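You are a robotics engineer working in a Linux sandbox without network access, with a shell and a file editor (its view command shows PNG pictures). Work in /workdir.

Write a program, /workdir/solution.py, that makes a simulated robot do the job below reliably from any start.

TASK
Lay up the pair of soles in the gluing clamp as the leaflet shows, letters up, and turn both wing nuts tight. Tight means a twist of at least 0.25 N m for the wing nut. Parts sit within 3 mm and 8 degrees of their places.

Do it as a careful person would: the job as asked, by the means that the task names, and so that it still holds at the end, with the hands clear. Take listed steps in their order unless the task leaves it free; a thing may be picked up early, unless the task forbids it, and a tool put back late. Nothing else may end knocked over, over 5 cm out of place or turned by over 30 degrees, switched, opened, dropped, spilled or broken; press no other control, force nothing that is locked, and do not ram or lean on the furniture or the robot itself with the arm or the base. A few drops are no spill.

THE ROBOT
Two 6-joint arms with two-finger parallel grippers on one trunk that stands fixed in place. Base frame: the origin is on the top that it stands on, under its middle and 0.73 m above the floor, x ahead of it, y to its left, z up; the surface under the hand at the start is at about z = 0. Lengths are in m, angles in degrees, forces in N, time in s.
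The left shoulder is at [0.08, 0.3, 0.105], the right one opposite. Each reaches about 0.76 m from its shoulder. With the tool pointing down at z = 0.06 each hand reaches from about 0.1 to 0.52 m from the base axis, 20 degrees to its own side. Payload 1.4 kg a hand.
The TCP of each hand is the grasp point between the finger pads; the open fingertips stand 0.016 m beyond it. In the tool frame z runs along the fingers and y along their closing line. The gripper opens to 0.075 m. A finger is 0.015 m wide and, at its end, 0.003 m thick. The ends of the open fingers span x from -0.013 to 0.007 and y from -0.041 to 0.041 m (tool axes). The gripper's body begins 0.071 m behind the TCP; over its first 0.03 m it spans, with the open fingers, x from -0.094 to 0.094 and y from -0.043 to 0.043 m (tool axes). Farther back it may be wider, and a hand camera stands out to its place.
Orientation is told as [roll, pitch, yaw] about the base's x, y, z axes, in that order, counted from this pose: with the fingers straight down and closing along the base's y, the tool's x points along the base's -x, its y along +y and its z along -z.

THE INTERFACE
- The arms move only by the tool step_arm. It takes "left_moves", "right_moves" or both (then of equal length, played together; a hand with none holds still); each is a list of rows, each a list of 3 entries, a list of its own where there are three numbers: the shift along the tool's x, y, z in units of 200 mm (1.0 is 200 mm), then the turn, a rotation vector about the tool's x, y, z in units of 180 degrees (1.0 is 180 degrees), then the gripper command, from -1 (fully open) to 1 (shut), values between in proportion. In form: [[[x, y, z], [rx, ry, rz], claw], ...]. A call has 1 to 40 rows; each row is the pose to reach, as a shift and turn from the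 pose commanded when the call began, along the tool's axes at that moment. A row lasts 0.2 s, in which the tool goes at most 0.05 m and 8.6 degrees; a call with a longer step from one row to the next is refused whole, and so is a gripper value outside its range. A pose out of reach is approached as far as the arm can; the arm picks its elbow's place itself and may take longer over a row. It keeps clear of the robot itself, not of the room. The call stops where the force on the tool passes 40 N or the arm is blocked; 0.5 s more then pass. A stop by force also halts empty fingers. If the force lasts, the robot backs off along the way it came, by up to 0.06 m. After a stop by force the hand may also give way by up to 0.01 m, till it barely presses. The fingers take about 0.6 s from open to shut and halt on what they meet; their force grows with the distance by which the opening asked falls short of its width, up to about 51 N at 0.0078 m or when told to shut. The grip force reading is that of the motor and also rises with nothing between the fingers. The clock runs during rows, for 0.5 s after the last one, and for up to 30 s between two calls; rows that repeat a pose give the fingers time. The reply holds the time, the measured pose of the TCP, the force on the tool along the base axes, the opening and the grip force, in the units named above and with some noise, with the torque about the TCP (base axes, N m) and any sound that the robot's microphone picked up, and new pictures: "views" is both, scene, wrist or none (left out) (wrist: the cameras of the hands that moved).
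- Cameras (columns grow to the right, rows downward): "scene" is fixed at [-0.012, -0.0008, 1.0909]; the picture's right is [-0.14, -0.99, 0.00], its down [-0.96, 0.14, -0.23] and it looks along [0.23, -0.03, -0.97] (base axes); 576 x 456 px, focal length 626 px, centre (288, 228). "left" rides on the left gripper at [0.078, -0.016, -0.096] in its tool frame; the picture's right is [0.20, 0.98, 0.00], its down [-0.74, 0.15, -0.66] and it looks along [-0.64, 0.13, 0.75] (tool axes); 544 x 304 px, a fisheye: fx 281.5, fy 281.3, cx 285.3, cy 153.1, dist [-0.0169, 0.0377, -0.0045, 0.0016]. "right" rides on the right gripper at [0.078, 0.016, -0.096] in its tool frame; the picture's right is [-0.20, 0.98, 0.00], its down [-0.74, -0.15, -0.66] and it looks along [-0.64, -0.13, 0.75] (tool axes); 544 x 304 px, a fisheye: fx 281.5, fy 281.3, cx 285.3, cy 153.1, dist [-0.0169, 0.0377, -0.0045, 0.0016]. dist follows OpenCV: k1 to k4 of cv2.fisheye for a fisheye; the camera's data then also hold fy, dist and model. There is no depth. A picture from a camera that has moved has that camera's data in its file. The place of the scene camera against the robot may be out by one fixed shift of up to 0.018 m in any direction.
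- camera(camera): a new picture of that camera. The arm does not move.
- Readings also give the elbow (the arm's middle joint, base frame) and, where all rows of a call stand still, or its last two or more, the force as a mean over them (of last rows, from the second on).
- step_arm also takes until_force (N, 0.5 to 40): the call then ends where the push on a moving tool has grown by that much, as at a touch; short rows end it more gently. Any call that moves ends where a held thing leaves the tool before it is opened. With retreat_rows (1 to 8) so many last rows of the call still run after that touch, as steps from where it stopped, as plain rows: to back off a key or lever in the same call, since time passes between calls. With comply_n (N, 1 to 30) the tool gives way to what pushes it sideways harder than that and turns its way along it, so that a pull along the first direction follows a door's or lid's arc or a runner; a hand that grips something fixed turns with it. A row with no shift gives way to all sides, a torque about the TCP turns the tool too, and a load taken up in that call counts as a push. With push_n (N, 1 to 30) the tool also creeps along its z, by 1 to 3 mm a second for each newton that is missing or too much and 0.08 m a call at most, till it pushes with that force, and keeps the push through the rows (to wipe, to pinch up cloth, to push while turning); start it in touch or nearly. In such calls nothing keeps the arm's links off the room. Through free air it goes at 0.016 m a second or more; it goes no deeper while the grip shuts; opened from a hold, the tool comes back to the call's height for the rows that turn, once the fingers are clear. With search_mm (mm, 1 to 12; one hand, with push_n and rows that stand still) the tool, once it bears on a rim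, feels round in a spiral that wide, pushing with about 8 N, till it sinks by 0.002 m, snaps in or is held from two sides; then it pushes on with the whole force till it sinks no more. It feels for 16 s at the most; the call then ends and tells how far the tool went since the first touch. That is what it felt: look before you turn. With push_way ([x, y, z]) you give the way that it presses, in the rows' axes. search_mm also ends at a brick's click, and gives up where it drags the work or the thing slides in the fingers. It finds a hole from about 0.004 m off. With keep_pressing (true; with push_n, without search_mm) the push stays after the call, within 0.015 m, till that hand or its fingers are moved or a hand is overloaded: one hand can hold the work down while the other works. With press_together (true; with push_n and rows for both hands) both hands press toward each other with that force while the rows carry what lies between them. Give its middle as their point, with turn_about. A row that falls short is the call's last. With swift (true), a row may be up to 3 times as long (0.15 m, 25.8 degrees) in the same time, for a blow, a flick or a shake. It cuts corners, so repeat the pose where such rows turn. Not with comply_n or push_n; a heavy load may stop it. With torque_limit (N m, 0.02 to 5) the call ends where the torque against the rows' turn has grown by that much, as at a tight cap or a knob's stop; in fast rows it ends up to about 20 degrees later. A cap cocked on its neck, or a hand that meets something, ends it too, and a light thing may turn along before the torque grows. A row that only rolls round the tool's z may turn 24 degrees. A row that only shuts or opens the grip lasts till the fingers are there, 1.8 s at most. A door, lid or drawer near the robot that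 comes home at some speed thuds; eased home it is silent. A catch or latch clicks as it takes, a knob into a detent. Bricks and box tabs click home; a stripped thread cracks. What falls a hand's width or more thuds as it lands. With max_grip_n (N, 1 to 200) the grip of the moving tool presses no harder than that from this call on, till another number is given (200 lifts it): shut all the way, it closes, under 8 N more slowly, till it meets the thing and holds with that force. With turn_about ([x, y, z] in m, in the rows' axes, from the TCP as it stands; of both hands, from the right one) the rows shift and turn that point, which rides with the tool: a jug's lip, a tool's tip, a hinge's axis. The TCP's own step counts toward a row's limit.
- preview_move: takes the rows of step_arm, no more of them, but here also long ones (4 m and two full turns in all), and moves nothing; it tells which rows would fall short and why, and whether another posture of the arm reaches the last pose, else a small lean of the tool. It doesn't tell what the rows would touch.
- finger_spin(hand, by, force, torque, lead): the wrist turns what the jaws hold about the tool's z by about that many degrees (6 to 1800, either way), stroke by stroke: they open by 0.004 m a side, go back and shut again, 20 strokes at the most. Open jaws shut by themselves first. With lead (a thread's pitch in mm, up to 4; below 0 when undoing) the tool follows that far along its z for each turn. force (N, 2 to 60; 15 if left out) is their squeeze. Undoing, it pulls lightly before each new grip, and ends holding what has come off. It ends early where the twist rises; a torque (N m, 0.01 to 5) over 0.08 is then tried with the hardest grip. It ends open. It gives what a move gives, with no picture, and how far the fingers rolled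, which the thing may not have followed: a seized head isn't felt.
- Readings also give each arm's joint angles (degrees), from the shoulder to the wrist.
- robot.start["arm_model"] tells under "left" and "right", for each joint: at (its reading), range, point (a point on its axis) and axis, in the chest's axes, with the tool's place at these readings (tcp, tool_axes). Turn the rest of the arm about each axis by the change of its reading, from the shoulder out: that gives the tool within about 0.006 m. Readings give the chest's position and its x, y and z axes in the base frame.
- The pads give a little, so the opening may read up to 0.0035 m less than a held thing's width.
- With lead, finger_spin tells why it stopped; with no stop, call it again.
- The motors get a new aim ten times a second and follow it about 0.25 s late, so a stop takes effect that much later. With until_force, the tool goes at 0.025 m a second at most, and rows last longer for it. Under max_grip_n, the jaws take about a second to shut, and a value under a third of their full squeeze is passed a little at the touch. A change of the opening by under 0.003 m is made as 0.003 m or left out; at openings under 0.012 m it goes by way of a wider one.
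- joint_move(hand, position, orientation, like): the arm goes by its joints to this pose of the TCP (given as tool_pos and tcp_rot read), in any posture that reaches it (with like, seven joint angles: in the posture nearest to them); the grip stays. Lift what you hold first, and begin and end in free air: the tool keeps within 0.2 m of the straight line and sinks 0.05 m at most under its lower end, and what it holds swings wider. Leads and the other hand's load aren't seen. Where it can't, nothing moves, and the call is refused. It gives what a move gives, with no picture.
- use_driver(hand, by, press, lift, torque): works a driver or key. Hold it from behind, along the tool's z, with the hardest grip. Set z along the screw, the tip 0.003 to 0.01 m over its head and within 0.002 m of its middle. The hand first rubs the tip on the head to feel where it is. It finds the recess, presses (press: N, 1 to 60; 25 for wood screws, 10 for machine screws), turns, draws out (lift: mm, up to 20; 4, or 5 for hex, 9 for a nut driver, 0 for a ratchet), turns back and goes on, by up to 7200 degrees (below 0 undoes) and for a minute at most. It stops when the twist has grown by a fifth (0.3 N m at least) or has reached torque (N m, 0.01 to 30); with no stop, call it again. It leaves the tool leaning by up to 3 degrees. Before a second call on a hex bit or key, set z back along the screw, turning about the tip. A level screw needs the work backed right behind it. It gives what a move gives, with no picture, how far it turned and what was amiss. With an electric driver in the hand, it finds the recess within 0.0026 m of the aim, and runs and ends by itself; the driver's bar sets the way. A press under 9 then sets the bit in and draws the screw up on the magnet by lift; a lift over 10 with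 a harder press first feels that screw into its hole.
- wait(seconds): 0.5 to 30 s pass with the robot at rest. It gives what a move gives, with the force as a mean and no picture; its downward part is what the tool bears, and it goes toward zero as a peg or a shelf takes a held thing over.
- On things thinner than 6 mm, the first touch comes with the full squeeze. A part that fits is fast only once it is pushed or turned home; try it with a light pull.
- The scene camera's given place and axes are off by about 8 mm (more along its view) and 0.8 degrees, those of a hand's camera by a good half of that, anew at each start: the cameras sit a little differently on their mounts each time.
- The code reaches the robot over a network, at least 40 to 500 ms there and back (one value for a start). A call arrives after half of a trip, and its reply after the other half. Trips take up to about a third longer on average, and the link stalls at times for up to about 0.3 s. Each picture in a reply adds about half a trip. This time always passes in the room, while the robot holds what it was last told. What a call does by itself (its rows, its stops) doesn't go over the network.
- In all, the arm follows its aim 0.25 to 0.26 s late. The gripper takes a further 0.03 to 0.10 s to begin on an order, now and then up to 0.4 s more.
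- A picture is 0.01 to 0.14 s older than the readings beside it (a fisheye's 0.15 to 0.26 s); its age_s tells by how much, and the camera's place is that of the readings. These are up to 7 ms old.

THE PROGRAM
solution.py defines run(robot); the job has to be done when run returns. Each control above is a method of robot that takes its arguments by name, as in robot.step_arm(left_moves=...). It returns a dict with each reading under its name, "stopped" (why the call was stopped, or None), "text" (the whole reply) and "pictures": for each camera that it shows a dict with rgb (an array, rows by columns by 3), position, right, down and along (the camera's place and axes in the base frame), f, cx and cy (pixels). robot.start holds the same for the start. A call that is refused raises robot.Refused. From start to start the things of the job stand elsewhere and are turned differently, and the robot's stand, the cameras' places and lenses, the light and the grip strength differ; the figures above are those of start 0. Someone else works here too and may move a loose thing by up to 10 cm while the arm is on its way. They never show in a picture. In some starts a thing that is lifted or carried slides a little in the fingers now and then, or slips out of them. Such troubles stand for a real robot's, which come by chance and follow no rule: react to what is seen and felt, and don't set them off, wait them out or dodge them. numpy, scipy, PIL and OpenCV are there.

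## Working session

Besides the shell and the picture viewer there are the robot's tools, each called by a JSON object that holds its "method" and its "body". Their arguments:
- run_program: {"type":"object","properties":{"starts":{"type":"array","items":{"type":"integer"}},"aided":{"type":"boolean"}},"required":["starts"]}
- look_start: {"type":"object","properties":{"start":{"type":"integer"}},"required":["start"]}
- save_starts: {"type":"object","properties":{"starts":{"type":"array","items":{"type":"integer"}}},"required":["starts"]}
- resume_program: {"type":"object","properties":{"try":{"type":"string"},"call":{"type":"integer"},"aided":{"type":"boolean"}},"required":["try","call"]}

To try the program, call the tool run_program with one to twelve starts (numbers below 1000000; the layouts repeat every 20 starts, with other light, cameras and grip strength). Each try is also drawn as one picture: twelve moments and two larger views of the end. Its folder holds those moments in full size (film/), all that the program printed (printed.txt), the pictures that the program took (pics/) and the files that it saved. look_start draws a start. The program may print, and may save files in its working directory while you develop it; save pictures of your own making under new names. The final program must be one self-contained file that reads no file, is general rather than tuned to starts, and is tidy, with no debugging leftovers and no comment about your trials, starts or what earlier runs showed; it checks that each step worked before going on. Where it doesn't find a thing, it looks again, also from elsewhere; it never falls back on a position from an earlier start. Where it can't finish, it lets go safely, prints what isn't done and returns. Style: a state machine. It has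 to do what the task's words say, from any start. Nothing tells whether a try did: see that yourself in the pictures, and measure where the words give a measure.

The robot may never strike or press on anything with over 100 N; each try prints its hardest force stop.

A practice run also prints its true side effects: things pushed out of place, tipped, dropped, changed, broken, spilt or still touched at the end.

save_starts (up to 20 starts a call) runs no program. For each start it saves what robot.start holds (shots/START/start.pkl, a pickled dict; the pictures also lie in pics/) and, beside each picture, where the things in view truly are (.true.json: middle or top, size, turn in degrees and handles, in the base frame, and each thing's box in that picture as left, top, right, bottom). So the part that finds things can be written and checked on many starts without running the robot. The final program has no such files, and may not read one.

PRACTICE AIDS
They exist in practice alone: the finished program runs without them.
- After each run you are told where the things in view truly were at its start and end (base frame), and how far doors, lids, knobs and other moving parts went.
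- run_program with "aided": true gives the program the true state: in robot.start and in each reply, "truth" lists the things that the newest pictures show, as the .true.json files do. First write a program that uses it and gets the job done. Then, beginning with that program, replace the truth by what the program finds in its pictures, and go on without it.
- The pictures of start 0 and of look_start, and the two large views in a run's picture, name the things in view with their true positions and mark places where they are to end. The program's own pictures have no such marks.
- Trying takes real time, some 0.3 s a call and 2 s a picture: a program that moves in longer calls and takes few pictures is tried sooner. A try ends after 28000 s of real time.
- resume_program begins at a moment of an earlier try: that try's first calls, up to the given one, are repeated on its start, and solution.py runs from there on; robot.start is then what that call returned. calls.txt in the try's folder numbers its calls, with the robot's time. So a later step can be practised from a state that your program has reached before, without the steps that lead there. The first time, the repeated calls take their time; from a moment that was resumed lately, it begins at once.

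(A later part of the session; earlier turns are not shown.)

```bash
cd /workdir; cat src/f_rig.py src/e_plan.py; cat dev/xp.py
```

```text
# ---------------------------------------------------------------- motion

def line(start, end, stride, swing):
    """Poses from start (left out) to end in even steps."""
    step = between(start, end)
    count = int(max(1, np.ceil(length(step[:3]) / stride), np.ceil(length(step[3:]) / swing)))
    return [nudged(start, step * (k + 1) / count) for k in range(count)]


class Rig:
    """Moves the hands to true poses and keeps the filter up with the readings."""

    def __init__(self, robot, hands, estimate):
        self.robot, self.hands, self.filter = robot, hands, estimate
        self.stopped = None

    def play(self, hand, steps, **options):
        """One call of rows, given as poses in the tool's frame. Tells whether it ran to its end."""
        claw = float(np.clip(1 - 2 * hand.claw / FULL_OPENING, -1, 1))
        last, steps = steps[-1], [between(np.eye(4), step) for step in steps]
        rows = [[(step[:3] / 0.2).tolist(), (step[3:] / 180).tolist(), claw] for step in steps]
        reply = self.robot.step_arm(**{hand.name + "_moves": rows}, **options)
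        for each in self.hands:
            before = each.joints
            each.read(reply)
            if np.abs(each.joints - before).max() > 0.3:
                self.filter.travelled(each, each.joints - before)
        self.stopped = reply["stopped"]
        # The joints hunt round their aim, so only a part of a small miss is taken for real.
        miss = between(hand.reading, hand.aim @ last)
        known = not self.stopped and "push_n" not in options
        hand.aim = nudged(hand.reading, known * miss * min(0.7, 1.5 * MM / (length(miss[:3]) + 1e-9)))
        return not self.stopped

    def move(self, hand, poses, stride=0.03, swing=8.0, **options):
        """Lead the tool through true poses, unless one of them is well out of reach."""
        if hand.room(np.array(poses)).min() < -10:
            return False
        aims = [hand.aim]
        for pose in poses:
            aims += line(aims[-1], hand.chain(hand.joints_for(pose))[0], stride, swing)
        aims.append(aims[-1])
        return all(self.play(hand, [inverse(aims[first]) @ aim for aim in aims[first + 1:first + 41]], **options)
                   for first in range(0, len(aims) - 1, 40))

    def reach(self, hand, pose, stride):
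        """Move to a nearby pose, and once more if the tool has ended clearly off it."""
        self.move(hand, [pose], stride)
        if length((hand.pose - pose)[:3, 3]) > 1.8 * MM:
            self.move(hand, [pose], stride)

    def press(self, hand, force, rows, **options):
        """Let the tool creep straight down till it pushes with a force."""
        return self.play(hand, [np.eye(4)] * rows, push_n=force, push_way=(-hand.pose[2, :3]).tolist(), **options)

    def jaws(self, hand, opening, force=200):
        hand.claw = min(opening, FULL_OPENING)
        self.play(hand, [np.eye(4)] * 2, max_grip_n=force)

    def recall(self, hand, joints):
        """Reckon with other readings of a hand, to work through an earlier view."""
        self.filter.travelled(hand, joints - hand.joints)
        hand.joints = joints

    def look(self, hand):
        return View(hand, self.robot.camera(camera=hand.name)["pictures"][hand.name])


# ---------------------------------------------------------------- planning

def furniture(board):
    """The leaflet's easel behind the board, the camera's pole and the feet of the arms."""
    easel = np.array([(0, 0), (0.2, 0), (0.2, 0.275)]) + (BOARD_SIZE[0] / 2 + 5 * MM, 0)
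    solids = [(Prism([easel], -0.24, 0.24, "paper", step=1), board.pose @ turn(0, 90))]
    for middle, radius, high in (((0, 0), 0.055, 0.08), ((0, 0), 0.025, 1.0),
                                 ((0.06, 0.3), 0.05, 0.15), ((0.06, -0.3), 0.05, 0.15)):
        solids.append((Prism([circle(radius, middle)], 0, high, "paper"), np.eye(4)))
    return solids


class Relief:
    """How high things stand at each place of the table."""

    CELL, CORNER, CELLS = 2 * MM, np.array([-0.1, -0.8]), np.array([450, 800])

    def __init__(self, solids):
        heights, far = np.zeros(self.CELLS, np.float32), 50.0
        for prism, pose in solids:
            corners = carry(pose, list(itertools.product(*prism.box.T)))
            low, high = self.cells(corners.min(0)), self.cells(corners.max(0)) + 1
            cells = np.mgrid[low[0]:high[0], low[1]:high[1]].reshape(2, -1).T
            eye = np.r_[corners.mean(0)[:2], far]
            rays = np.c_[cells * self.CELL + self.CORNER, np.zeros(len(cells))] - eye
            near, reach, _ = prism.hit(carry(inverse(pose), eye), rays @ pose[:3, :3])
            met = tuple(cells[near].T)
            heights[met] = np.maximum(heights[met], far * (1 - reach))
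        self.maps = {0: heights}

    def cells(self, points):
        return np.clip(((points[..., :2] - self.CORNER) / self.CELL + 0.5).astype(int), 0, self.CELLS - 1)

    def under(self, points, margin=0.0):
        """The greatest height within a margin round each point."""
        radius = int(round(margin / self.CELL))
        if radius not in self.maps:
            disc = cv2.getStructuringElement(cv2.MORPH_ELLIPSE, (2 * radius + 1,) * 2)
            self.maps[radius] = cv2.dilate(self.maps[0], disc)
        cells = self.cells(points)
        return self.maps[radius][cells[..., 0], cells[..., 1]]

    def gap(self, poses, points, margin):
        """For each pose, how far the points that it carries stay above everything."""
        points = carry_all(poses, points)
        return (points[..., 2] - self.under(points, margin)).min(1)


def gripper_points(opening, step):
    """Points on the fingers, the gripper's body, its camera and the wrist, in the tool frame."""
    finger = np.vstack([np.linspace(a, b, int(length(b - a) / step) + 2) for piece in FINGER_PIECES
                        for a, b in itertools.combinations(FINGER[piece], 2)])
    first = np.unique(np.round(finger / step * 1.5), axis=0, return_index=True)[1]
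    finger = np.vstack([FINGER, finger[first]]) + [0, opening / 2, 0]
    body = np.mgrid[-0.094:0.094:13j, -0.043:0.043:7j, -0.071:-0.071:1j].reshape(3, -1).T
    upper = np.vstack([np.mgrid[-0.094:0.108:4j, -0.045:0.045:2j, -0.09:-0.13:2j].reshape(3, -1).T,
                       np.mgrid[-0.09:0:2j, -0.045:0.045:2j, -0.18:-0.23:2j].reshape(3, -1).T])
    return np.vstack([finger, finger * [1, -1, 1], body, upper])


class Grasp:
    """The tool's pose in a part's frame, the width that it meets and how awkward it is.

    A final grasp will do for the clamp; a tipping one takes a lying nut to stand it up.
    """

    def __init__(self, pose, width, cost, final=True, tipping=False):
        self.pose, self.width, self.cost, self.final, self.tipping = pose, width, cost, final, tipping
        self.opening = width + 10 * MM


def pinch(x, y, height, yaw, pitch):
    """The tool from above, with the lowest corner of its fingertips at a height."""
    return tool_at((x, y, height + 6 * MM * abs(np.sin(pitch * RAD))), yaw, pitch) @ shift(z=-TIP)


def grasps(part):
    flips, pitches = (0, 180), (0, -10, 10, -20, 20, -30, 30)
    if part.kind == "washer":
        return [Grasp(pinch(0, 0, 2 * MM, yaw, pitch), 22 * MM, abs(pitch) / 8)
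                for yaw in range(0, 360, 30) for pitch in pitches]
    if part.kind == "bar":
        return [Grasp(pinch(x, 0, 2 * MM, yaw, pitch), 20 * MM, abs(pitch) / 8 + abs(x) * 100, final=x == 0)
                for x in (0, -35 * MM, 35 * MM) for yaw in flips for pitch in pitches]
    if part.kind == "nut":
        hub = [Grasp(pinch(0, 0, 2.5 * MM, yaw, pitch), 2 * HUB_RADIUS, abs(pitch) / 8, final=pitch == 0)
               for yaw in flips for pitch in pitches]
        ends = [Grasp(shift(z=HUB_TOP / 2) @ turn(0, angle) @ pinch(0, 0, 0, yaw, pitch) @ shift(x=MM), 12 * MM,
                      abs(pitch) / 8, final=False, tipping=True)
                for angle in (-90, 90) for yaw in flips for pitch in (0, -15, 15)]
        return hub + ends
    height, width, places = 2 * MM, 51 * MM, ((-30, 2.6, 4.8), (-24, 3.1, 4.8), (-18, 3.6, 4))
    if part.kind == "pad":
        height, width, places = 3 * MM, 55 * MM, ((-30, 1.5, 2), (-24, 1.5, 2), (-15, 1.3, 1))
    return [Grasp(pinch(x * MM, y * MM * part.side, height, yaw + slant * part.side, pitch), width,
                  pitch ** 2 / 40 + abs(x + 24) / 12 + yaw / 180)
            for x, y, slant in places for yaw in flips for pitch in pitches]


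class Leg:
    """One carry: which hand takes the part how, where it lets go, and how the part then rests."""

    def __init__(self, hand, grasp, target, rest=None):
        self.hand, self.grasp, self.target = hand, grasp, target
        self.final = rest is None
        self.rest = target if self.final else rest


class Planner:
    """Finds the fewest and easiest carries that bring a part to one of its goal poses."""

    LEG, SPARE, LIFT = 12.0, 2.5, 20 * MM

    def __init__(self, options, estimate, board, part):
        self.options, self.filter, self.board, self.part = list(options), estimate, board, part
        self.relief = Relief(estimate.solids([part]))

    def costs(self, poses, moves, margins, step, allowed=True):
        """For each option and pose of the part: the cost of holding it there and through the moves."""
        table, shapes = np.full((len(self.options), len(poses)), np.inf), {}
        for row, (hand, grasp), wanted in zip(table, self.options, np.broadcast_to(allowed, table.shape)):
            if grasp.opening not in shapes:
                shapes[grasp.opening] = gripper_points(grasp.opening, step)
            tools = poses[wanted] @ grasp.pose
            room = np.min([hand.room(tools)] + [hand.room(move @ tools) for move in moves], axis=0)
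            able = np.flatnonzero(room > self.SPARE)
            cost = grasp.cost / 2 + 0.4 * np.maximum(9 - room[able], 0)
            for margin, price in margins:
                cost += np.where(self.relief.gap(tools[able], shapes[grasp.opening], margin) < 0.5 * MM, price, 0)
            row[np.flatnonzero(wanted)[able]] = cost
        return table

    def spots(self):
        """Poses of the part on free, firm places of the board."""
        grid = [BOARD_SIZE[axis] * np.linspace(-0.44, 0.44, count) for axis, count in enumerate((13, 31))]
        places = list(itertools.product(*grid)) + [(BATTEN_X.mean(), y) for y in BATTEN_Y]
        turns = np.array([turn(2, yaw) for yaw in range(0, 360, 30)])
        poses = (np.array([self.board.pose @ shift(*place) for place in places])[:, None] @ turns).reshape(-1, 4, 4)
        ground, things = Relief(self.board.solids()), Relief(self.filter.solids([self.part, self.board]))
        feet = [(x * np.ptp(BATTEN_X) / 2, y * 6 * MM, 0) for x in (1, -1) for y in (1, -1)]
        bridged = (ground.under(carry_all(poses, feet)).min(1) > BOARD_Z + 3 * MM) & (np.ptp(self.part.points) > 0.1)
        points = carry_all(poses, self.part.points)
        poses[:, 2, 3] = ground.under(points, 8 * MM).max(1)
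        around = points + 0.1 * (points - poses[:, None, :3, 3])
        firm = bridged | (ground.under(around).min(1) > np.maximum(poses[:, 2, 3] - MM, BOARD_Z / 2))
        return poses[firm & (things.under(points, 14 * MM).max(1) == 0)]

    def plan(self, pose, goals, entry, holder=None):
        """The legs from a pose to a goal, or None; `entry` lists the moves needed at the goal.

        With a holder, a pair of hand and grasp, the part is already in that hand.
        """
        tight, lift = [(0, np.inf), (2 * MM, 8), (4 * MM, 1.5), (8 * MM, 1)], [shift(z=self.LIFT)]
        if holder is None:
            first = self.costs(pose[None], lift, tight, 4 * MM)[:, 0]
        else:
            first = np.r_[0, np.full(len(self.options), np.inf)]
            self.options.insert(0, holder)
        final, tipping = np.array([(grasp.final, grasp.tipping) for _, grasp in self.options]).T[..., None]
        last = self.costs(goals, entry, tight, 4 * MM, final)
        total = first + last.min(1)
        row = total.argmin()
        best, least = [Leg(*self.options[row], goals[last[row].argmin()])], total[row]
        rests = self.spots() if least > self.LEG else []
        if len(rests):
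            loose = [(10 * MM, np.inf)]
            take = self.costs(rests, lift, loose, 14 * MM, ~tipping)
            put, releases = take.copy(), np.tile(np.eye(4), (len(take), 1, 1))
            for row in np.flatnonzero(tipping[:, 0] & np.isfinite(first)):
                releases[row] = tipped(self.options[row][1])
                only = np.arange(len(take))[:, None] == row
                put[row] = self.costs(rests @ releases[row], lift, loose, 14 * MM, only)[row]
            detour = 6 * (length(rests[:, :3, 3] - pose[:3, 3]) + length(rests[:, :3, 3] - goals[0, :3, 3]))
            trail, reached = [], first
            for _ in range(3):
                arrive = reached[:, None] + put + detour + self.LEG
                onward = arrive.min(0) + take
                trail.append((arrive.argmin(0), onward.argmin(1)))
                reached = onward.min(1)
                total = reached + last.min(1)
                row = total.argmin()
                if total[row] < least:
                    best, least = [Leg(*self.options[row], goals[last[row].argmin()])], total[row]
                    for carriers, spots in trail[::-1]:
                        rest, row = rests[spots[row]], carriers[spots[row]]
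                        best.insert(0, Leg(*self.options[row], rest @ releases[row], rest))
        return best if np.isfinite(least) else None


def tipped(grasp):
    """A nut that is held by its ends, leaning on the rim farthest from the hand, a little above the ground."""
    way = unit(grasp.pose[:2, 2])
    rim = shift(*HUB_RADIUS * way)
    return above(nudged(rim, np.r_[0, 0, 0, -30 * way[1], 30 * way[0], 0]) @ inverse(rim), 5 * MM)


def within_reach(hand, pose, points, relief, margin, floor):
    """The pose, leant outward as far as the reach needs and raised to keep its gap above things."""
    bearing = unit(hand.posture(pose)[:2])
    leans = np.array([nudged(pose, np.r_[0, 0, 0, lean * bearing[1], -lean * bearing[0], 0])
                      for lean in np.arange(0, 50, 2.0)])
    lowest = carry_all(leans, points)[..., 2].min(1)
    leans[:, 2, 3] += np.maximum(np.maximum(8 * MM - relief.gap(leans, points, margin), floor - lowest), 0)
    able = np.flatnonzero(hand.room(leans) > 1.5)
    return leans[able[0]] if len(able) else None


def route(hand, start, end, points, relief, floor=0.0):
    """Poses that lead up from the start, across above everything and down to the end, or None.

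    The way across may draw the arm in, where that lets it stay lower.
    """
    def across(tuck):
        ends = [hand.posture(start), hand.posture(end)]
        inner = [np.r_[posture[:2] - tuck * unit(posture[:2]), posture[2:]] for posture in ends]
        stops = [ends[0], *inner, ends[1]] if tuck else ends
        return np.array([hand.posed(posture) for first, last in zip(stops, stops[1:]) for posture in np.linspace(
            first, last, int(max(length((last - first)[:2]) / 0.02, np.abs(last - first)[3:].max() / 7)) + 2)])

    ways = [(tuck, across(tuck)) for tuck in (0, 0.04, 0.09)]
    for margin in (24 * MM, 12 * MM, 6 * MM):
        found = []
        for tuck, way in ways:
            rise = np.maximum(12 * MM - relief.gap(way, points, margin), floor - carry_all(way, points)[..., 2].min(1))
            height = (way[:, 2, 3] + np.maximum(rise, 0)).max()
            up, down = ([above(pose, z - pose[2, 3]) for z in np.arange(pose[2, 3] + 0.015, height, 0.015)]
                        for pose in (start, end))
            level = [above(pose, height - pose[2, 3]) for pose in way]
            poses = [pose if hand.room(pose) > 1.5 else within_reach(hand, pose, points, relief, margin, 0)
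                     for pose in up + level + down[::-1]]
            if all(pose is not None for pose in poses):
                found.append((height + 0.7 * tuck, poses + [end]))
        if found:
            return min(found, key=lambda entry: entry[0])[1]
    return None


import os; os.environ['OMP_NUM_THREADS']=os.environ['OPENBLAS_NUM_THREADS']='1'
import sys; sys.path.insert(0,'/workdir/dev')
from truth import *
cv2.setNumThreads(1)
import sol,time,traceback,glob
class Stream:
    def __init__(s,name): s.name,s.n,s.f=name,0,None
    def append(s,x):
        s.f=s.f or open(s.name,'wb');pickle.dump(x,s.f);s.f.flush();s.n+=1
    def extend(s,xs): [s.append(x) for x in xs]
    def __len__(s): return s.n
def unstream(name):
    out=[]
    with open(name,'rb') as f:
        try:
            while 1: out.append(pickle.load(f))
        except (EOFError,pickle.UnpicklingError): pass
    return out[0] if len(out)==1 and isinstance(out[0],list) else out
LOG=Stream('log.pkl');FITS=Stream('fits.pkl');CLOCK=[0]
TR=[]
def tprint(*a):
    if not TR: TR.append(open('trace.txt','w'))
    print('[%d]'%(len(LOG)-1),*a,flush=True,file=TR[0])
def _note(*a):
    a=[('%.2f'%x if isinstance(x,float) else x) for x in a]
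    tprint('##',*a)
    if a[0]!='Step:' and a[0][0].isupper(): print('[%d]'%(len(LOG)-1),*a)
sol.note=_note
class Rec:
    def __init__(s,r): s.r=r; s.start=r.start; s.Refused=r.Refused
    def __getattr__(s,n):
        def f(**k):
            t=time.time();o=getattr(s.r,n)(**k);o['wall']=(t,time.time());LOG.append((n,k,o));CLOCK[0]=o.get('clock',CLOCK[0])
            if o.get('stopped'): tprint('STOP',o['stopped'])
            elif 'out of reach' in o['text'] or 'would meet' in o['text']: tprint('TEXT',o['text'].split('\n')[-1])
            if 'sound' in o: tprint('SOUND',o['sound'])
            return o
        return f
def snapshot(job):
    F=job.filter
    return dict(errors=[h.errors.copy() for h in job.hands],joints=[h.joints.copy() for h in job.hands],width=[h.width for h in job.hands],gain=[h.gain for h in job.hands],cov=F.covariance.astype(np.float32),
      bodies=[(None if b.parent is None else 'bed' if b.parent is job.bed else b.parent.name,None if b.local is None else b.local.copy()) for b in F.bodies],
      seats=[None if s.part is None else job.parts.index(s.part) for s in job.seats],reading=[h.reading.copy() for h in job.hands],claw=[h.claw for h in job.hands])
def restore(j,snap):
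    F=j.filter
    for i,(h,e,q,w,g) in enumerate(zip(j.hands,snap['errors'],snap['joints'],snap['width'],snap['gain'])):
        h.errors,h.joints,h.width,h.gain,h.held=e.copy(),q,w,g,None
        if 'reading' in snap: h.reading,h.claw=snap['reading'][i],snap['claw'][i];h.aim=h.reading
    par={None:None,'bed':j.bed,'board':j.board,'left':j.hands[0],'right':j.hands[1]}
    for b,(p,l) in zip(F.bodies,snap['bodies']):
        b.parent,b.local=par[p],l;b.prisms=build(b.kind,b.side)
        if b.parent in j.hands:
            b.parent.held=b
            if b.kind in FOAM: b.prisms=build(b.kind,b.side,min(1,b.parent.width/.051))
    F.covariance=snap['cov'].astype(float);F.covariance+=1e-12*np.eye(F.size)
    for st,i in zip(j.seats,snap['seats']): st.part=None if i is None else j.parts[i]
    if j.board.local is not None: F.furniture=furniture(j.board)
STEPS={}
def instrument(job):
    F=job.filter;obs=F.observe
    def observe(view,bodies,needed=.5):
        snap=snapshot(job);b=bodies[0];p0=b.pose;c0=view.camera;view.edges=None
        q=obs(view,bodies,needed);d=between(inverse(c0)@p0,inverse(view.camera)@b.pose)
        if view.anchor is not None or getattr(job,'now','')=='survey':
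            if q>.55 and view.anchor is not None and job.now!='survey': tprint('   cand',b.name,'q%.2f'%q,fmt(b.pose))
            return q
        FITS.append(dict(call=len(LOG)-1,hand=view.hand.name,bodies=[F.bodies.index(x) for x in bodies],q=q,before=snap,after=snapshot(job)))
        t='%s q%.2f n%d d%.1fmm %.1fdeg'%(b.name,q,0 if view.edges is None else len(view.edges.points),length(d[:3])*1e3,length(d[3:]))
        if b is not job.bed:
            if job.seat and b.parent is not None and job.bed.known and length((job.bed.pose@job.seat.pose-b.pose)[:2,3])<.03: t+=' seat'+fmt(inverse(job.bed.pose@job.seat.pose)@b.pose)
            else: t+=' '+fmt(b.pose)
        tprint(' fit',t);return q
    F.observe=observe
    def run(state=None):
        state=state or job.survey;t0=time.time()
        job.leg=job.leg or Leg(job.hands[0],None,None)
        while state is not None:
            name=job.now=state.__name__
            if name=='choose': STEPS[len(LOG)-1]=snapshot(job);tprint('t=%.0f wall %.0f'%(CLOCK[0],time.time()-t0))
            state=state()
            if name=='survey' and job.bed.known: tprint('survey: bed',fmt(job.bed.pose),'board',fmt(job.board.pose),*['\n     %s %s'%(p.name,fmt(p.pose) if p.known else 'LOST') for p in job.parts if p not in job.laid])
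            if name=='plan' and job.leg and state.__name__ in('approach','carry'):
                l=job.leg;tprint('leg',l.hand.name,'final' if l.final else 'relay','grasp',fmt(l.grasp.pose@DOWN),'to',fmt(l.target))
            elif name=='grip': tprint('grip width %.1f'%(job.leg.hand.width*1e3),'inhand',job.part.parent in job.hands and fmt(inverse(job.part.local)@DOWN))
            elif (name,state and state.__name__) not in(('approach','grip'),('choose','plan'),('carry','insert'),('carry','set_down'),('insert','check'),('check','choose')): tprint(name,'->',state and state.__name__)
        tprint('wall %.0fs'%(time.time()-t0),'clock',CLOCK[0],'cpu %.0f'%time.process_time())
    job.run=run
def save(): pickle.dump(STEPS,open('steps.pkl','wb'))
def aided_survey(job,truth):
    B=bodies_of(truth);free=list(job.filter.bodies);F=job.filter
    for b,p in B:
        m=[x for x in free if (x.kind,x.side)==(b.kind,b.side)][0];free.remove(m)
        F.put(m,None,p,doubt(1,.2,.05,.5) if m in(job.bed,job.board) else doubt(3,.3,.2,2))
    F.furniture=furniture(job.board)
    for h in job.hands:
        for x,y,yaw,pitch in ((.39,.30,0,-8),(.24,.32,0,0),(.24,.14,-20,0),(.38,.14,-20,-15),(.26,.10,-90,0))+(((.24,.48,10,0),(.38,.46,10,-12)) if h.side<0 else ()):
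            T=tool_at((x,y*h.side,.135),yaw*h.side,pitch)
            job.go(h,job.hover(h,T,0));v=job.look(h);F.observe_fingers(v)
    return job.choose
class Dummy:
    def __init__(s,start): s.start=start
def main(robot,patch=None,resume=None):
    r=Rec(robot);state=None
    if resume:
        d=glob.glob('/workdir/runs/%s*'%resume[0])[0];start=unstream(d+'/log.pkl')[0][2]
        job=Job(Dummy(start));job.rig.robot=r;restore(job,pickle.load(open(d+'/steps.pkl','rb'))[resume[1]])
        LOG.append(('start',{},start));LOG.extend([('old',{},{})]*resume[1]);state=job.choose
    else: LOG.append(('start',{},r.start));job=Job(r)
    instrument(job)
    try:
        if patch: patch(job,r)
        job.run(state)
    except Exception: traceback.print_exc()
    finally: save()
```

```bash
cd /workdir; cat src/c_vision.py
```

```text
# ---------------------------------------------------------------- pictures

class View:
    """One picture of a hand camera, with the readings that go with it."""

    def __init__(self, hand, picture):
        self.hand, self.joints, self.width = hand, hand.joints, hand.width
        self.focal = np.array([picture["f"], picture["fy"]])
        self.centre = np.array([picture["cx"], picture["cy"]])
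        self.bend = np.r_[picture["dist"][::-1], 1]
        self.raw = cv2.GaussianBlur(picture["rgb"].astype(np.float32), (0, 0), 0.6)
        self.size = np.array(self.raw.shape[1::-1])
        self.anchor = self.local = self.edges = None
        self.shows_clamp = False
        if hand.gain is None:
            self.balance()

    def balance(self):
        """Take the camera's brightness and colour cast from the teal mat."""
        red, green, blue = self.raw.transpose(2, 0, 1)
        teal = (green > 1.4 * red) & (blue > 1.3 * red) & (green > 20)
        if teal.sum() > 10000:
            self.hand.gain = np.float32(np.median(self.raw[teal], axis=0) / COLOURS["mat"][0])

    @property
    def image(self):
        return self.raw if self.hand.gain is None else self.raw / self.hand.gain

    @property
    def camera(self):
        return self.hand.camera_at(self.joints) if self.anchor is None else self.anchor.pose @ self.local

    def motion(self, size):
        return self.hand.camera_motion(size) if self.anchor is None else self.anchor.motion(size)

    def fix(self, anchor):
        """Tie the camera's present pose to a body, for use after the hand has moved on."""
        self.anchor, self.local = anchor, inverse(anchor.pose) @ self.camera

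    def project(self, camera, points):
        local = (points - camera[:3, 3]) @ camera[:3, :3]
        across = length(local[..., :2]) + 1e-12
        angle = np.arctan2(across, local[..., 2])
        radius = angle * np.polyval(self.bend, np.minimum(angle ** 2, 2.2))
        return local[..., :2] * (radius / across)[..., None] * self.focal + self.centre

    def rays(self, camera, pixels):
        plane = (pixels - self.centre) / self.focal
        radius = angle = length(plane) + 1e-12
        for _ in range(5):
            angle = radius / np.polyval(self.bend, angle ** 2)
        return np.c_[plane * (np.sin(angle) / radius)[:, None], np.cos(angle)] @ camera[:3, :3].T

    def fingers(self):
        """The rims of both fingers in the tool frame."""
        return [(FINGER + [0, self.width / 2, 0]) * [1, y, 1] for y in (1, -1)]

    def clear(self, margin=4):
        """A mask of the pixels that the gripper leaves free."""
        camera = nudged(self.hand.mount, self.hand.errors[MOUNT])
        hidden = np.zeros(self.size[::-1], np.uint8)
        for rim in self.fingers():
            for piece in (rim[corners] for corners in FINGER_PIECES):
                chords = np.vstack([np.linspace(a, b, 6) for a, b in itertools.combinations(piece, 2)])
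                cv2.fillConvexPoly(hidden, cv2.convexHull(np.int32(np.round(self.project(camera, chords)))), 1)
        hidden[int(0.85 * self.size[1]):] = 1
        hidden = cv2.dilate(hidden, cv2.getStructuringElement(cv2.MORPH_ELLIPSE, (2 * margin + 1,) * 2))
        return np.pad(1 - hidden[3:-3, 3:-3], 3).astype(np.float32)


def pick_up(image, pixels):
    """The image's values at sub-pixel places; nought outside it."""
    places = np.float32(pixels).reshape(len(pixels), -1, 2)
    values = cv2.remap(image, places, None, cv2.INTER_LINEAR)
    return values.reshape(pixels.shape[:-1] + image.shape[2:])


def misfit(pixels, colour, variation):
    """Squared distance of pixels from a colour that may be lit or shaded."""
    scale = np.maximum(dot(pixels, colour) / dot(colour, colour), 0.02)
    tint = length(pixels - scale[..., None] * colour) / (2.5 + 0.06 * length(pixels))
    light = np.log(scale) / variation
    return tint ** 2 + np.where(light < 0, 0.6 * light, light) ** 2


def cast(solids, eye, rays):
    """For each ray: the first solid that it meets (-1 for the table), whether on a wall, and the range."""
    ranges = np.where(rays[:, 2] < -0.05, (TABLE_Z - eye[2]) / np.minimum(rays[:, 2], -0.05), 9.0)
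    found, walls = np.full(len(rays), -1), np.zeros(len(rays), bool)
    for index, (prism, pose) in enumerate(solids):
        near, reach, wall = prism.hit(carry(inverse(pose), eye), rays @ pose[:3, :3])
        first = reach < ranges[near]
        near = near[first]
        ranges[near], found[near], walls[near] = reach[first], index, wall[first]
    return found, walls, ranges


def face_colours(solids):
    """Colour and variation of the faces (even rows) and walls (odd rows); the table comes last."""
    looks = []
    for prism, pose in solids:
        if prism.colour == "zinc":
            looks += [COLOURS["zinc"], COLOURS["mirror"]][::1 if abs(pose[2, 2]) > 0.7 else -1]
        else:
            colour, variation = COLOURS[prism.colour]
            looks += [(colour, variation), (np.multiply(colour, 0.6), variation + 0.15)]
    colours, variation = zip(*looks, COLOURS["table"], COLOURS["table"])
    return np.array(colours, float), np.array(variation)


class Edges:
    """Model edges that show in a view, and how well the picture fits across each of them."""

    STEP = 0.5

    def __init__(self, view, camera, points, ways):
        self.view, self.camera, self.points = view, camera, points
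        self.pixels = view.project(camera, points)
        self.along = unit(view.project(camera, points + 1e-4 * ways) - self.pixels)
        self.across = self.along[:, ::-1] * [1, -1]
        self.owner = np.zeros(len(points), int)
        self.line = np.zeros(len(points), bool)

    def keep(self, mask):
        for name, value in vars(self).items():
            if name not in ("view", "camera"):
                setattr(self, name, value[mask])

    def gradient(self):
        """Pixels that each edge moves across itself for a world twist of its point."""
        slope = np.stack([((self.view.project(self.camera, self.points + 1e-5 * axis) - self.pixels)
                           * self.across).sum(1) for axis in np.eye(3)], axis=1) / 1e-5
        return np.c_[slope, np.cross(self.points, slope)]

    def profiles(self, reach):
        offsets = np.arange(-reach - 2.5, reach + 2.6, self.STEP)
        middle = self.pixels[:, None] + offsets[:, None] * self.across[:, None]
        image = self.view.image
        return sum(pick_up(image, middle + k * self.along[:, None]) for k in (-1.5, 0, 1.5)) / 3

    def match(self, reach):
        """Score each offset within reach (pixels) and mark the peaks."""
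        def at(pixels):
            first = int(round((pixels + 2.5) / self.STEP))
            return profile[:, first:first + count]

        profile, count = self.profiles(reach), int(round(2 * reach / self.STEP)) + 1
        self.offsets = np.linspace(-reach, reach, count)
        strength = ((at(1) + at(1.5) - at(-1) - at(-1.5)) * self.contrast[:, None]).sum(2) / 2
        for side, colour, variation in zip((-2.5, 2.5), self.colours.transpose(1, 0, 2), self.variation.T):
            fit = np.exp(-misfit(at(side), colour[:, None], variation[:, None]) / 12)
            likeness = fit if side < 0 else (0.35 + 0.65 * likeness) * (0.35 + 0.65 * fit)
        before, middle, after = (at(k)[self.line].mean(2) for k in (-2.5, 0, 2.5))
        strength[self.line] = (middle - (before + after) / 2) / 22
        likeness[self.line] *= np.abs(before - after) < 22 * strength[self.line]
        curve = np.pad(strength, ((0, 0), (1, 1)), constant_values=9)
        left, right = curve[:, :-2] - strength, curve[:, 2:] - strength
        self.score = np.clip(strength / 0.6, 0, 1) * likeness
        self.score *= (left < 0) & (right <= 0) & (self.score > 0.22)
        self.peaks = self.offsets + self.STEP * np.clip((left - right) / (2 * (left + right) - 1e-9), -1, 1)

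    def nearest(self, guess, sigma):
        """The likeliest peak near each guessed offset, and its weight."""
        weights = self.score / (1 + ((self.peaks - guess[:, None]) / sigma) ** 2) ** 2
        rows, best = np.arange(len(guess)), weights.argmax(1)
        return self.peaks[rows, best], weights[rows, best]


def body_edges(view, bodies, others):
    """The clean edges of the bodies: unhidden, and between two faces that look different."""
    camera = view.camera
    eye = camera[:3, 3]
    solids, parts = [], []
    for owner, body in enumerate(bodies):
        first = len(solids)
        for prism, pose in body.solids():
            points, ways = prism.edges(carry(inverse(pose), eye))
            parts.append((carry(pose, points), ways @ pose[:3, :3].T, [(owner, len(solids), 0)] * len(points)))
            solids.append((prism, pose))
        for side in (1, -1) if body.kind == "bed" else ():
            points, ways = spread(sole_outline(side) + [0, side * SOLE_Y], 5 * MM)
            pose = solids[first][1]
            parts.append((carry(pose, np.c_[points, np.full(len(points), PLATE)]), ways @ pose[:3, :2].T,
                          [(owner, first, 1)] * len(points)))
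    solids += others
    edges = Edges(view, camera, np.vstack([p[0] for p in parts]), np.vstack([p[1] for p in parts]))
    edges.owner, edges.solid, line = np.array([tag for p in parts for tag in p[2]]).T
    edges.line = line > 0
    edges.keep((pick_up(view.clear(), edges.pixels) > 0.99) & (length(edges.points - eye) < 0.45))

    probes = edges.pixels[:, None] + np.array([-2.4, -0.7, 0.7, 2.4])[:, None] * edges.across[:, None]
    found, walls, ranges = (a.reshape(-1, 4) for a in cast(solids, eye, view.rays(camera, probes.reshape(-1, 2))))
    faces = 2 * found + walls
    colours, variation = face_colours(solids)
    edges.colours, edges.variation = colours[faces[:, 1:3]], variation[faces[:, 1:3]]
    own = (found[:, 1:3] == edges.solid[:, None]) & (ranges[:, 1:3] > length(edges.points - eye)[:, None] - 8 * MM)
    clean = (faces[:, 0] == faces[:, 1]) & (faces[:, 2] == faces[:, 3]) & own.any(1)

    shades = edges.colours * edges.variation[..., None]
    noise = 2.5 + 0.03 * length(edges.colours).sum(1)
    scatter = np.einsum("nsi,nsj->nij", shades, shades) + noise[:, None, None] ** 2 * np.eye(3)
    step = edges.colours[:, 1] - edges.colours[:, 0]
    way = np.linalg.solve(scatter, step[..., None])[..., 0]
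    distinct = (way * step).sum(1)
    edges.contrast = way / (distinct[:, None] + 1e-9)
    edges.keep(clean & np.where(edges.line, own.all(1), distinct > 1.2))
    return edges


def finger_edges(view):
    """The outlines of the open fingers, dark against whatever lies behind them."""
    pose, points, ways = view.hand.pose, [], []
    for rim, sense in zip(view.fingers(), (1, -1)):
        for corner, count in ((0, 14), (1, 3), (2, 1), (3, 7), (4, 12)):
            points.append(np.linspace(rim[corner], rim[corner + 1], count + 2)[1:-1])
            ways.append(np.tile(sense * unit(rim[corner + 1] - rim[corner]), (count, 1)))
    edges = Edges(view, view.camera, carry(pose, np.vstack(points)), np.vstack(ways) @ pose[:3, :3].T)
    count = len(edges.points)
    edges.colours = np.tile(np.array([COLOURS["black"][0], COLOURS["steel"][0]], float), (count, 1, 1))
    edges.variation = np.tile([0.5, 2.0], (count, 1))
    edges.contrast = np.full((count, 3), 1 / 90)
    return edges


# ---------------------------------------------------------------- the filter

def doubt(across, up, lean, yaw):
    """Standard deviations of a pose, from millimetres and degrees."""
    return np.array([across * MM, across * MM, up * MM, lean, lean, yaw])


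class Filter:
    """Errors of both hands and poses of all bodies, with their joint covariance."""

    def __init__(self, hands, bodies):
        self.hands, self.bodies, self.size = hands, bodies, 0
        for member, size in [(hand, len(HAND_SIGMA)) for hand in hands] + [(body, 6) for body in bodies]:
            member.slot = slice(self.size, self.size + size)
            self.size += size
        self.covariance = np.zeros((self.size, self.size))
        self.random = np.random.default_rng(0)
        self.furniture = []
        for hand in hands:
            self.forget(hand, HAND_SIGMA)

    def forget(self, member, sigmas):
        self.covariance[member.slot] = self.covariance[:, member.slot] = 0
        self.loosen(member, sigmas)

    def loosen(self, member, sigmas):
        self.covariance[member.slot, member.slot] += np.diag(np.square(sigmas))

    def put(self, body, parent, pose, sigmas):
        """Believe that a body has this world pose and rides with the parent."""
        body.parent = parent
        body.local = pose if parent is None else inverse(parent.pose) @ pose
        self.forget(body, sigmas)

    def travelled(self, hand, degrees):
        """What is known of a joint's play fades as the joint moves."""
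        play = np.arange(self.size)[hand.slot][PLAY]
        kept = 0.9 * np.exp(-np.abs(degrees) / 15)
        hand.errors[PLAY] *= kept
        self.covariance[play] *= kept[:, None]
        self.covariance[:, play] *= kept
        self.covariance[play, play] += (1 - kept ** 2) * PLAY_SIGMA ** 2

    def state(self):
        return ([hand.errors.copy() for hand in self.hands], [body.local for body in self.bodies],
                self.covariance.copy())

    def restore(self, state, change=None):
        change = np.zeros(self.size) if change is None else change
        for hand, errors in zip(self.hands, state[0]):
            hand.errors = errors + change[hand.slot]
        for body, local in zip(self.bodies, state[1]):
            body.local = None if local is None else nudged(local, change[body.slot])
        self.covariance = state[2].copy()

    def solids(self, without=()):
        return self.furniture + [solid for body in self.bodies if body.known and body not in without
                                 for solid in body.solids()]

    def suggest(self, witness, body, pose, noise):
        """Take in that, as seen from a view or another body, the body has this pose."""
        rows = np.linalg.solve(twists(np.eye(3), pose[:3, 3]), body.motion(self.size) - witness.motion(self.size))
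        gain = np.linalg.solve(rows @ self.covariance @ rows.T + noise, rows @ self.covariance).T
        self.restore(self.state(), gain @ between(body.pose, pose))
        self.covariance -= gain @ rows @ self.covariance

    def observe(self, view, bodies, needed=0.5):
        """Fit the bodies to the newest view; the first of them leads the wide search.

        Returns the share of the edges that fit. Below `needed` nothing is changed.
        """
        return self.fit(view, bodies, lambda: body_edges(view, bodies, self.solids(bodies)), needed)

    def observe_fingers(self, view):
        return self.fit(view, [view.hand], lambda: finger_edges(view), 0.5)

    def fit(self, view, members, find_edges, needed):
        start, change, spreads = self.state(), np.zeros(self.size), self.covariance
        for stage in range(3):
            edges = find_edges()
            if len(edges.points) < 10:
                self.restore(start)
                return 0.0
            slope = edges.gradient()
            motions = np.array([m.motion(self.size) for m in members]) - view.motion(self.size)
            rows = np.einsum("ni,nij->nj", slope, motions[edges.owner])
            origin, reach = change, 3
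            if stage == 0:
                reach = int(np.clip(3 * np.percentile(((rows @ spreads) * rows).sum(1), 80) ** 0.5 + 2, 4, 22))
            edges.match(reach if stage != 1 else 4)
            if reach > 4:
                lead = motions[0] @ spreads @ motions[0].T + 1e-14 * np.eye(6)
                change = spreads @ motions[0].T @ np.linalg.solve(lead, self.search(edges, slope, lead))
            counts = np.bincount(edges.owner)[edges.owner]
            for sigma in (3, 2, 1.5, 1) if stage == 0 else (1.5, 1, 1):
                offsets, weights = edges.nearest(rows @ (change - origin), sigma)
                weighted = rows.T * weights / (0.4 ** 2 * (1 + counts / 30))
                gain = np.linalg.solve(np.eye(self.size) + spreads @ weighted @ rows, spreads)
                change = gain @ weighted @ (offsets + rows @ origin)
            self.restore(start, change)
        guess = rows @ (change - origin)
        offsets, weights = edges.nearest(guess, 1)
        edges.fits = (weights > 0) & (np.abs(offsets - guess) < 1)
        view.edges = edges
        if edges.fits.mean() < needed:
            self.restore(start)
        else:
            self.covariance = (gain + gain.T) / 2
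        return edges.fits.mean()

    def search(self, edges, slope, covariance):
        """The likely twist that lays most edges on peaks, by shrinking random draws."""
        best, root, rows = np.zeros(6), np.linalg.cholesky(covariance), np.arange(len(slope))[:, None]
        scale = 1.0
        for blur in (2.5, 2.0, 1.5, 1.0, 1.0):
            smooth = gaussian_filter1d(edges.score, blur / edges.STEP, axis=1, mode="constant") * blur
            smooth = np.pad(np.minimum(smooth, 0.25), ((0, 0), (1, 1)))
            draws = best[:, None] + scale * self.random.standard_normal((6, 2500 if scale == 1 else 700))
            draws[:, 0] = best
            cells = np.round((slope @ root @ draws - edges.offsets[0]) / edges.STEP).astype(int) + 1
            scores = smooth[rows, np.clip(cells, 0, smooth.shape[1] - 1)].mean(0) - 0.001 * (draws ** 2).sum(0)
            best, scale = draws[:, scores.argmax()], scale * 0.55
        return root @ best
```

```bash
cd /workdir; cat src/d_find.py; cat dev/rp.py; cat dev/ed.py; cat dev/build.py; cat solution.py; ls runs
```

```text
# ---------------------------------------------------------------- finding things

def likeness(pixels, colour, variation):
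    return np.exp(-(misfit(pixels, np.asarray(colour, np.float32), variation) / 5.5) ** 2)


def evidence(view, colour, solids, screens):
    """How much each pixel speaks for or against a thing of this colour, and its weight.

    A pixel that the known solids explain counts little, and one on a screen not at all.
    Also returns places where the thing may be, with their odds.
    """
    image, camera, size = view.image, view.camera, tuple(view.size)
    grid = np.mgrid[1.5:size[1]:4, 1.5:size[0]:4][::-1].transpose(1, 2, 0)
    rays = view.rays(camera, grid.reshape(-1, 2))
    solids = screens + solids
    found, walls, ranges = cast(solids, camera[:3, 3], rays)

    def enlarged(values, spread=1):
        values = cv2.dilate(np.float32(values).reshape(grid.shape[:2]), np.ones((spread, spread)))
        return cv2.resize(values, size)

    shade, variation = COLOURS[colour]
    wanted = np.maximum(likeness(image, shade, variation), 0.75 * likeness(image, np.multiply(shade, 0.6), variation))
    some = wanted > 0.1
    explained = np.zeros(some.sum())
    looks, which = np.unique(np.c_[face_colours(solids)][2 * found + walls], axis=0, return_inverse=True)
    for index, look in enumerate(looks):
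        region = enlarged(which == index, 3)[some]
        explained = np.maximum(explained, region * likeness(image[some], look[:3], look[3]))
    wanted[some] *= 1 - 0.8 * explained
    speaks = 2 * wanted - 1
    hidden = enlarged((found >= 0) & (found < len(screens)), 3)
    weight = view.clear() * (1 - hidden) * enlarged(np.minimum(0.25 / ranges, 1.3) ** 4)
    odds = pick_up(np.float32(np.maximum(speaks, 0) * weight), grid).ravel() * ranges ** 2 * (ranges < 0.5)
    places = camera[:3, 3] + rays * ranges[:, None]
    return np.float32(np.dstack([speaks * weight, weight])), places[odds > 0], odds[odds > 0]


class Finder:
    """Looks for a body by its colour and outline in several views at once."""

    ZONE = np.array([(0.05, -0.72), (0.6, 0.72)])

    def __init__(self, estimate, views, colour, screens=()):
        self.filter, self.random, self.views = estimate, estimate.random, views
        solids = estimate.solids(screens)[len(estimate.furniture):]
        screens = estimate.furniture + [solid for body in screens for solid in body.solids()]
        self.maps, places, odds = zip(*(evidence(view, colour, solids, screens) for view in views))
        self.cameras = [view.camera for view in views]
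        self.places = np.vstack(places)[:, :2]
        self.odds = np.concatenate(odds) * ((self.places > self.ZONE[0]) & (self.places < self.ZONE[1])).all(1)
        self.relief = Relief(estimate.solids([hand.held for hand in estimate.hands]))

    def middle(self):
        """The pose of the smallest oblong round all that has the colour, or None."""
        places = self.places[self.odds > 0.004]
        if len(places) < 500:
            return None
        turns = [turn(2, yaw) for yaw in np.arange(-30, 30, 0.5)]
        boxes = np.array([np.percentile(places @ pose[:2, :2], (0.1, 99.9), axis=0) for pose in turns])
        best = np.ptp(boxes, axis=1).prod(1).argmin()
        return turns[best] @ shift(*boxes[best].mean(0))

    def ranked(self, body, pose):
        """The views that show the body at this pose, the best first."""
        points = carry(pose, body.points)
        shown = np.array([pick_up(clues, view.project(camera, points))[:, 1].mean()
                          for view, camera, clues in zip(self.views, self.cameras, self.maps)])
        return [self.views[index] for index in np.argsort(-shown) if shown[index] > 0.2 * shown.max()]

    @staticmethod
    def probes(body):
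        """Points inside and outside the body's outline, on its lower and its upper face."""
        size = np.ptp(body.points)
        gap, rings = 1.5 * MM + 0.008 * size, []
        for prism in body.prisms[:3 if body.kind == "nut" else 1]:
            rim, ways = spread(prism.rings[0], 4 * MM + 0.05 * size * (size > 0.1))
            kept = slice(0, None, 1 + len(rim) // 60)
            rim, out = rim[kept], gap * ways[kept, ::-1] * [1, -1]
            far = np.arange(len(rim))[:, None] % 3 == 0
            inner, outer = np.where(far, 0.3 * rim.mean(0) + 0.7 * rim, rim - out), rim + out + 2 * far * out
            rings.append([carry(prism.place, np.c_[ring, np.full(len(rim), z)])
                          for ring in (inner, outer) for z in (prism.low, prism.high)])
        return np.concatenate(rings, axis=1)

    def scores(self, poses, probes):
        """Up to 1: how well the inside shows the colour, and the outside does not."""
        points = carry_all(poses, probes.reshape(-1, 3)).astype(np.float32)
        total = np.zeros(points.shape[:2] + (2,), np.float32)
        for view, camera, clues in zip(self.views, self.cameras, self.maps):
            near = length(poses[:, :2, 3] - carry(camera, (0, 0, 0.2))[:2]) < 0.2 + np.ptp(probes) / 2
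            if near.any():
                total[near] += pick_up(clues, view.project(np.float32(camera), points[near]))
        speaks = (total[..., 0] / (total[..., 1] + 0.1)).reshape(len(poses), 4, -1)
        return (speaks[:, :2].mean(1) - speaks[:, 2:].min(1)).mean(1) / 2

    def candidates(self, body, lean=0.0):
        """Distinct pairs of score and pose, the best first, from random draws that climb."""
        probes, size, rests = self.probes(body), np.ptp(body.points), np.array(resting(body.kind))
        draws, climbers, children = (2500, 24, 20) if size > 0.1 else (6000, 72, 14)

        def judged(spots, rest):
            poses = np.tile(np.eye(4), (len(spots), 1, 1))
            poses[:, :3, :3] = Rotation.from_euler("zxy", spots[:, 2:], degrees=True).as_matrix()
            poses[:, :2, 3] = spots[:, :2]
            poses = poses @ rests[rest]
            poses[:, 2, 3] -= self.relief.gap(poses, body.points, 0)
            return self.scores(poses, probes), poses

        if self.odds.sum() == 0:
            return []
        cells = np.unique(np.round(self.places / (size / 2)) @ [1, 1000], return_inverse=True)[1]
        odds = self.odds / np.sqrt(np.bincount(cells, self.odds)[cells] + 1e-9)
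        rest, yaws = self.random.integers(len(rests), size=draws), self.random.uniform(0, 360, draws)
        spots = np.c_[self.random.choice(self.places, draws, p=odds / odds.sum()), yaws,
                      self.random.normal(0, lean, (draws, 2))]
        offsets = 0.7 * carry_all(rests[rest], self.random.choice(body.points, (draws, 1)))[:, 0]
        spots[:, :2] -= Rotation.from_euler("z", yaws, degrees=True).apply(offsets)[:, :2]
        order = np.argsort(-judged(spots, rest)[0])[:1500]
        crowd = np.tril(length(spots[order, None, :2] - spots[order, :2]) < 0.03).sum(1)
        best = order[np.argsort(crowd > 7, kind="stable")[:climbers]]
        spots, rest = spots[best], rest[best]
        for scale in 0.72 ** np.arange(9):
            steps = self.random.normal(0, scale, (climbers, children, 5)) * (np.arange(children) > 0)[:, None]
            tried = (spots[:, None] + steps * [*[3 * MM + 0.04 * size] * 2, 10 if size > 0.1 else 30, lean, lean])
            scores, poses = judged(tried.reshape(-1, 5), rest.repeat(children))
            best = scores.reshape(climbers, -1).argmax(1) + children * np.arange(climbers)
            spots = tried.reshape(-1, 5)[best]
        found = []
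        for index in best[np.argsort(-scores[best])]:
            if all(apart(body, poses[index], pose) for _, pose in found):
                found.append((scores[index], poses[index]))
        return found

    def support(self, body, parent, pose, lean):
        """Put the body at a pose and fit it to the best views; returns the share of edges that fit."""
        fits = []
        self.filter.put(body, parent, pose, doubt(2.5, 0.3 + lean, 0.2 + lean, 3 if np.ptp(body.points) > 0.1 else 10))
        for view in self.ranked(body, pose)[:3]:
            self.filter.loosen(body, doubt(1.5, 0.2, 0.1, 0.5))
            view.edges = None
            self.filter.observe(view, [body], 0.35)
            fits += [] if view.edges is None else list(view.edges.fits)
            if len(fits) > 20 and np.mean(fits) < 0.35:
                break
        return sum(fits) / (len(fits) + 5)

    def settle(self, bodies, parent, lean, scout):
        """Of the scout's candidates for these bodies, place the one that the views support best."""
        start, best = self.filter.state(), (0.0, None, None)
        found = [(score, body, pose) for body in {body.side: body for body in bodies}.values()
                 for score, pose in scout.candidates(body, lean)[:24 if body.kind == "nut" else 5]]
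        twins = [twin.pose for twin in self.filter.bodies if twin.known and twin.kind == bodies[0].kind]
        for score, body, pose in sorted(found, key=lambda entry: -entry[0]):
            if score > max(0.15, best[0] - 0.9) and all(length((pose - twin)[:2, 3]) > 18 * MM for twin in twins):
                share = self.support(body, parent, pose, lean or 5 * (tilt(pose) > 30))
                if share > 0.6 and share + score > best[0]:
                    best = share + score, body, self.filter.state()
                self.filter.restore(start)
        if best[1] is not None:
            self.filter.restore(best[2])
        return best[1]


def apart(body, first, second):
    """Whether a body takes up clearly different room in two poses."""
    ours, theirs = carry(first, body.points[::3]), carry(second, body.points)
    return length(ours[:, None] - theirs).min(1).max() > 5 * MM


from truth import *
from replay import crop,wire,sheet
import glob
from xp import restore,unstream
class Dummy:
    def __init__(s,start): s.start=start
class Run:
    def __init__(s,name):
        s.dir=glob.glob('/workdir/runs/%s*'%name)[0]
        s.L=unstream(s.dir+'/log.pkl');s.FITS=unstream(s.dir+'/fits.pkl')
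        s.job=Job(Dummy(s.L[0][2]))
    def restore(s,snap): restore(s.job,snap)
    def view(s,call,when='after',k=-1):
        f=[f for f in s.FITS if f['call']==call][k];s.restore(f[when]);s.f=f
        h=s.job.hands[f['hand']=='right'];return View(h,s.L[call][2]['pictures'][h.name])
    def calls(s): return sorted({f['call'] for f in s.FITS})
def topview(v,frame,z,lo,hi,res=.0004,gain=1.5):
    xs=np.arange(hi[0],lo[0],-res);ys=np.arange(hi[1],lo[1],-res);G=np.stack([*np.meshgrid(xs,ys,indexing='ij'),np.full((len(xs),len(ys)),z)],-1)
    im=pick_up(v.image,v.project(v.camera,carry(frame,G)))
    im=np.clip(im*gain,0,255).astype(np.uint8)
    for x in np.arange(np.ceil(lo[0]*100),hi[0]*100): 
        r=int((hi[0]-x/100)/res);cv2.line(im,(0,r),(6,r),(255,255,0));cv2.putText(im,'%d'%(x*10),(8,r+3),0,.3,(255,255,0))
    for y in np.arange(np.ceil(lo[1]*100),hi[1]*100):
        c=int((hi[1]-y/100)/res);cv2.line(im,(c,0),(c,6),(255,255,0))
        if y%2==0: cv2.putText(im,'%d'%(y*10),(c-10,16),0,.3,(255,255,0))
    return im
def overlay(r,call,scale=2):
    v=r.view(call);es=[]
    for f in [f for f in r.FITS if f['call']==call]:
        B=[r.job.filter.bodies[i] for i in f['bodies']]
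        if any(b.local is None for b in B): continue
        e=body_edges(v,B,r.job.filter.solids(B))
        if len(e.points)==0: continue
        e.match(3);o,w=e.nearest(np.zeros(len(e.points)),1);e.fits=(w>0)&(abs(o)<1);es.append(e)
    return draw(v,es,scale)
def calls(r,a,b):
    for i in range(a,min(b+1,len(r.L))):
        n,k,o=r.L[i]
        if n=='step_arm':
            h='right' if 'right_moves' in k else 'left';m=k[h+'_moves']
            print(i,h[0],len(m),np.round(np.array(m[-1][0])*200,1),np.round(np.array(m[-1][1])*180,1),'%.2f'%m[-1][2],{a:b for a,b in k.items() if 'moves' not in a and a!='push_way'},'p',np.array(o[h+'_tool_pos'])*1000,'F',o[h+'_contact_force'],'T',o[h+'_torque'],'w',o[h+'_width'],o[h+'_grip_force'],o['stopped'] or '')
        else: print(i,n)
def sub(f,a,b,n=1):
    f='/workdir/src/'+f if '/' not in f else f
    s=open(f).read();assert a in s,(f,a);assert n!=1 or s.count(a)==1,('many',f,a);open(f,'w').write(s.replace(a,b))
def cut(f,a,b,new):
    """replace from the start of a up to (not including) b"""
    f='/workdir/src/'+f if '/' not in f else f
    s=open(f).read();i=s.index(a);j=s.index(b,i+1) if b else len(s);open(f,'w').write(s[:i]+new+s[j:])
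import glob
src=''.join(open(f).read() for f in sorted(glob.glob('/workdir/src/*.py'))).rstrip()+'\n'
open('/workdir/dev/sol.py','w').write(src)
import os; os.environ['OMP_NUM_THREADS']=os.environ['OPENBLAS_NUM_THREADS']='1'
import sys; sys.path.insert(0,'/workdir/dev')
from xp import *
def run(robot): main(robot)
002_start1
003_start1
004_start3
005_start3
006_start4
007_start4
008_start4
009_start4
010_start4
011_start4
012_start4
013_start4
014_start4
015_start4
016_start4
017_start4
018_start4
019_start4
020_start4
021_start20
021_start21
021_start29
021_start35
021_start38
021_start39
022_start4
023_start42
023_start43
023_start45
023_start46
023_start47
023_start48
```

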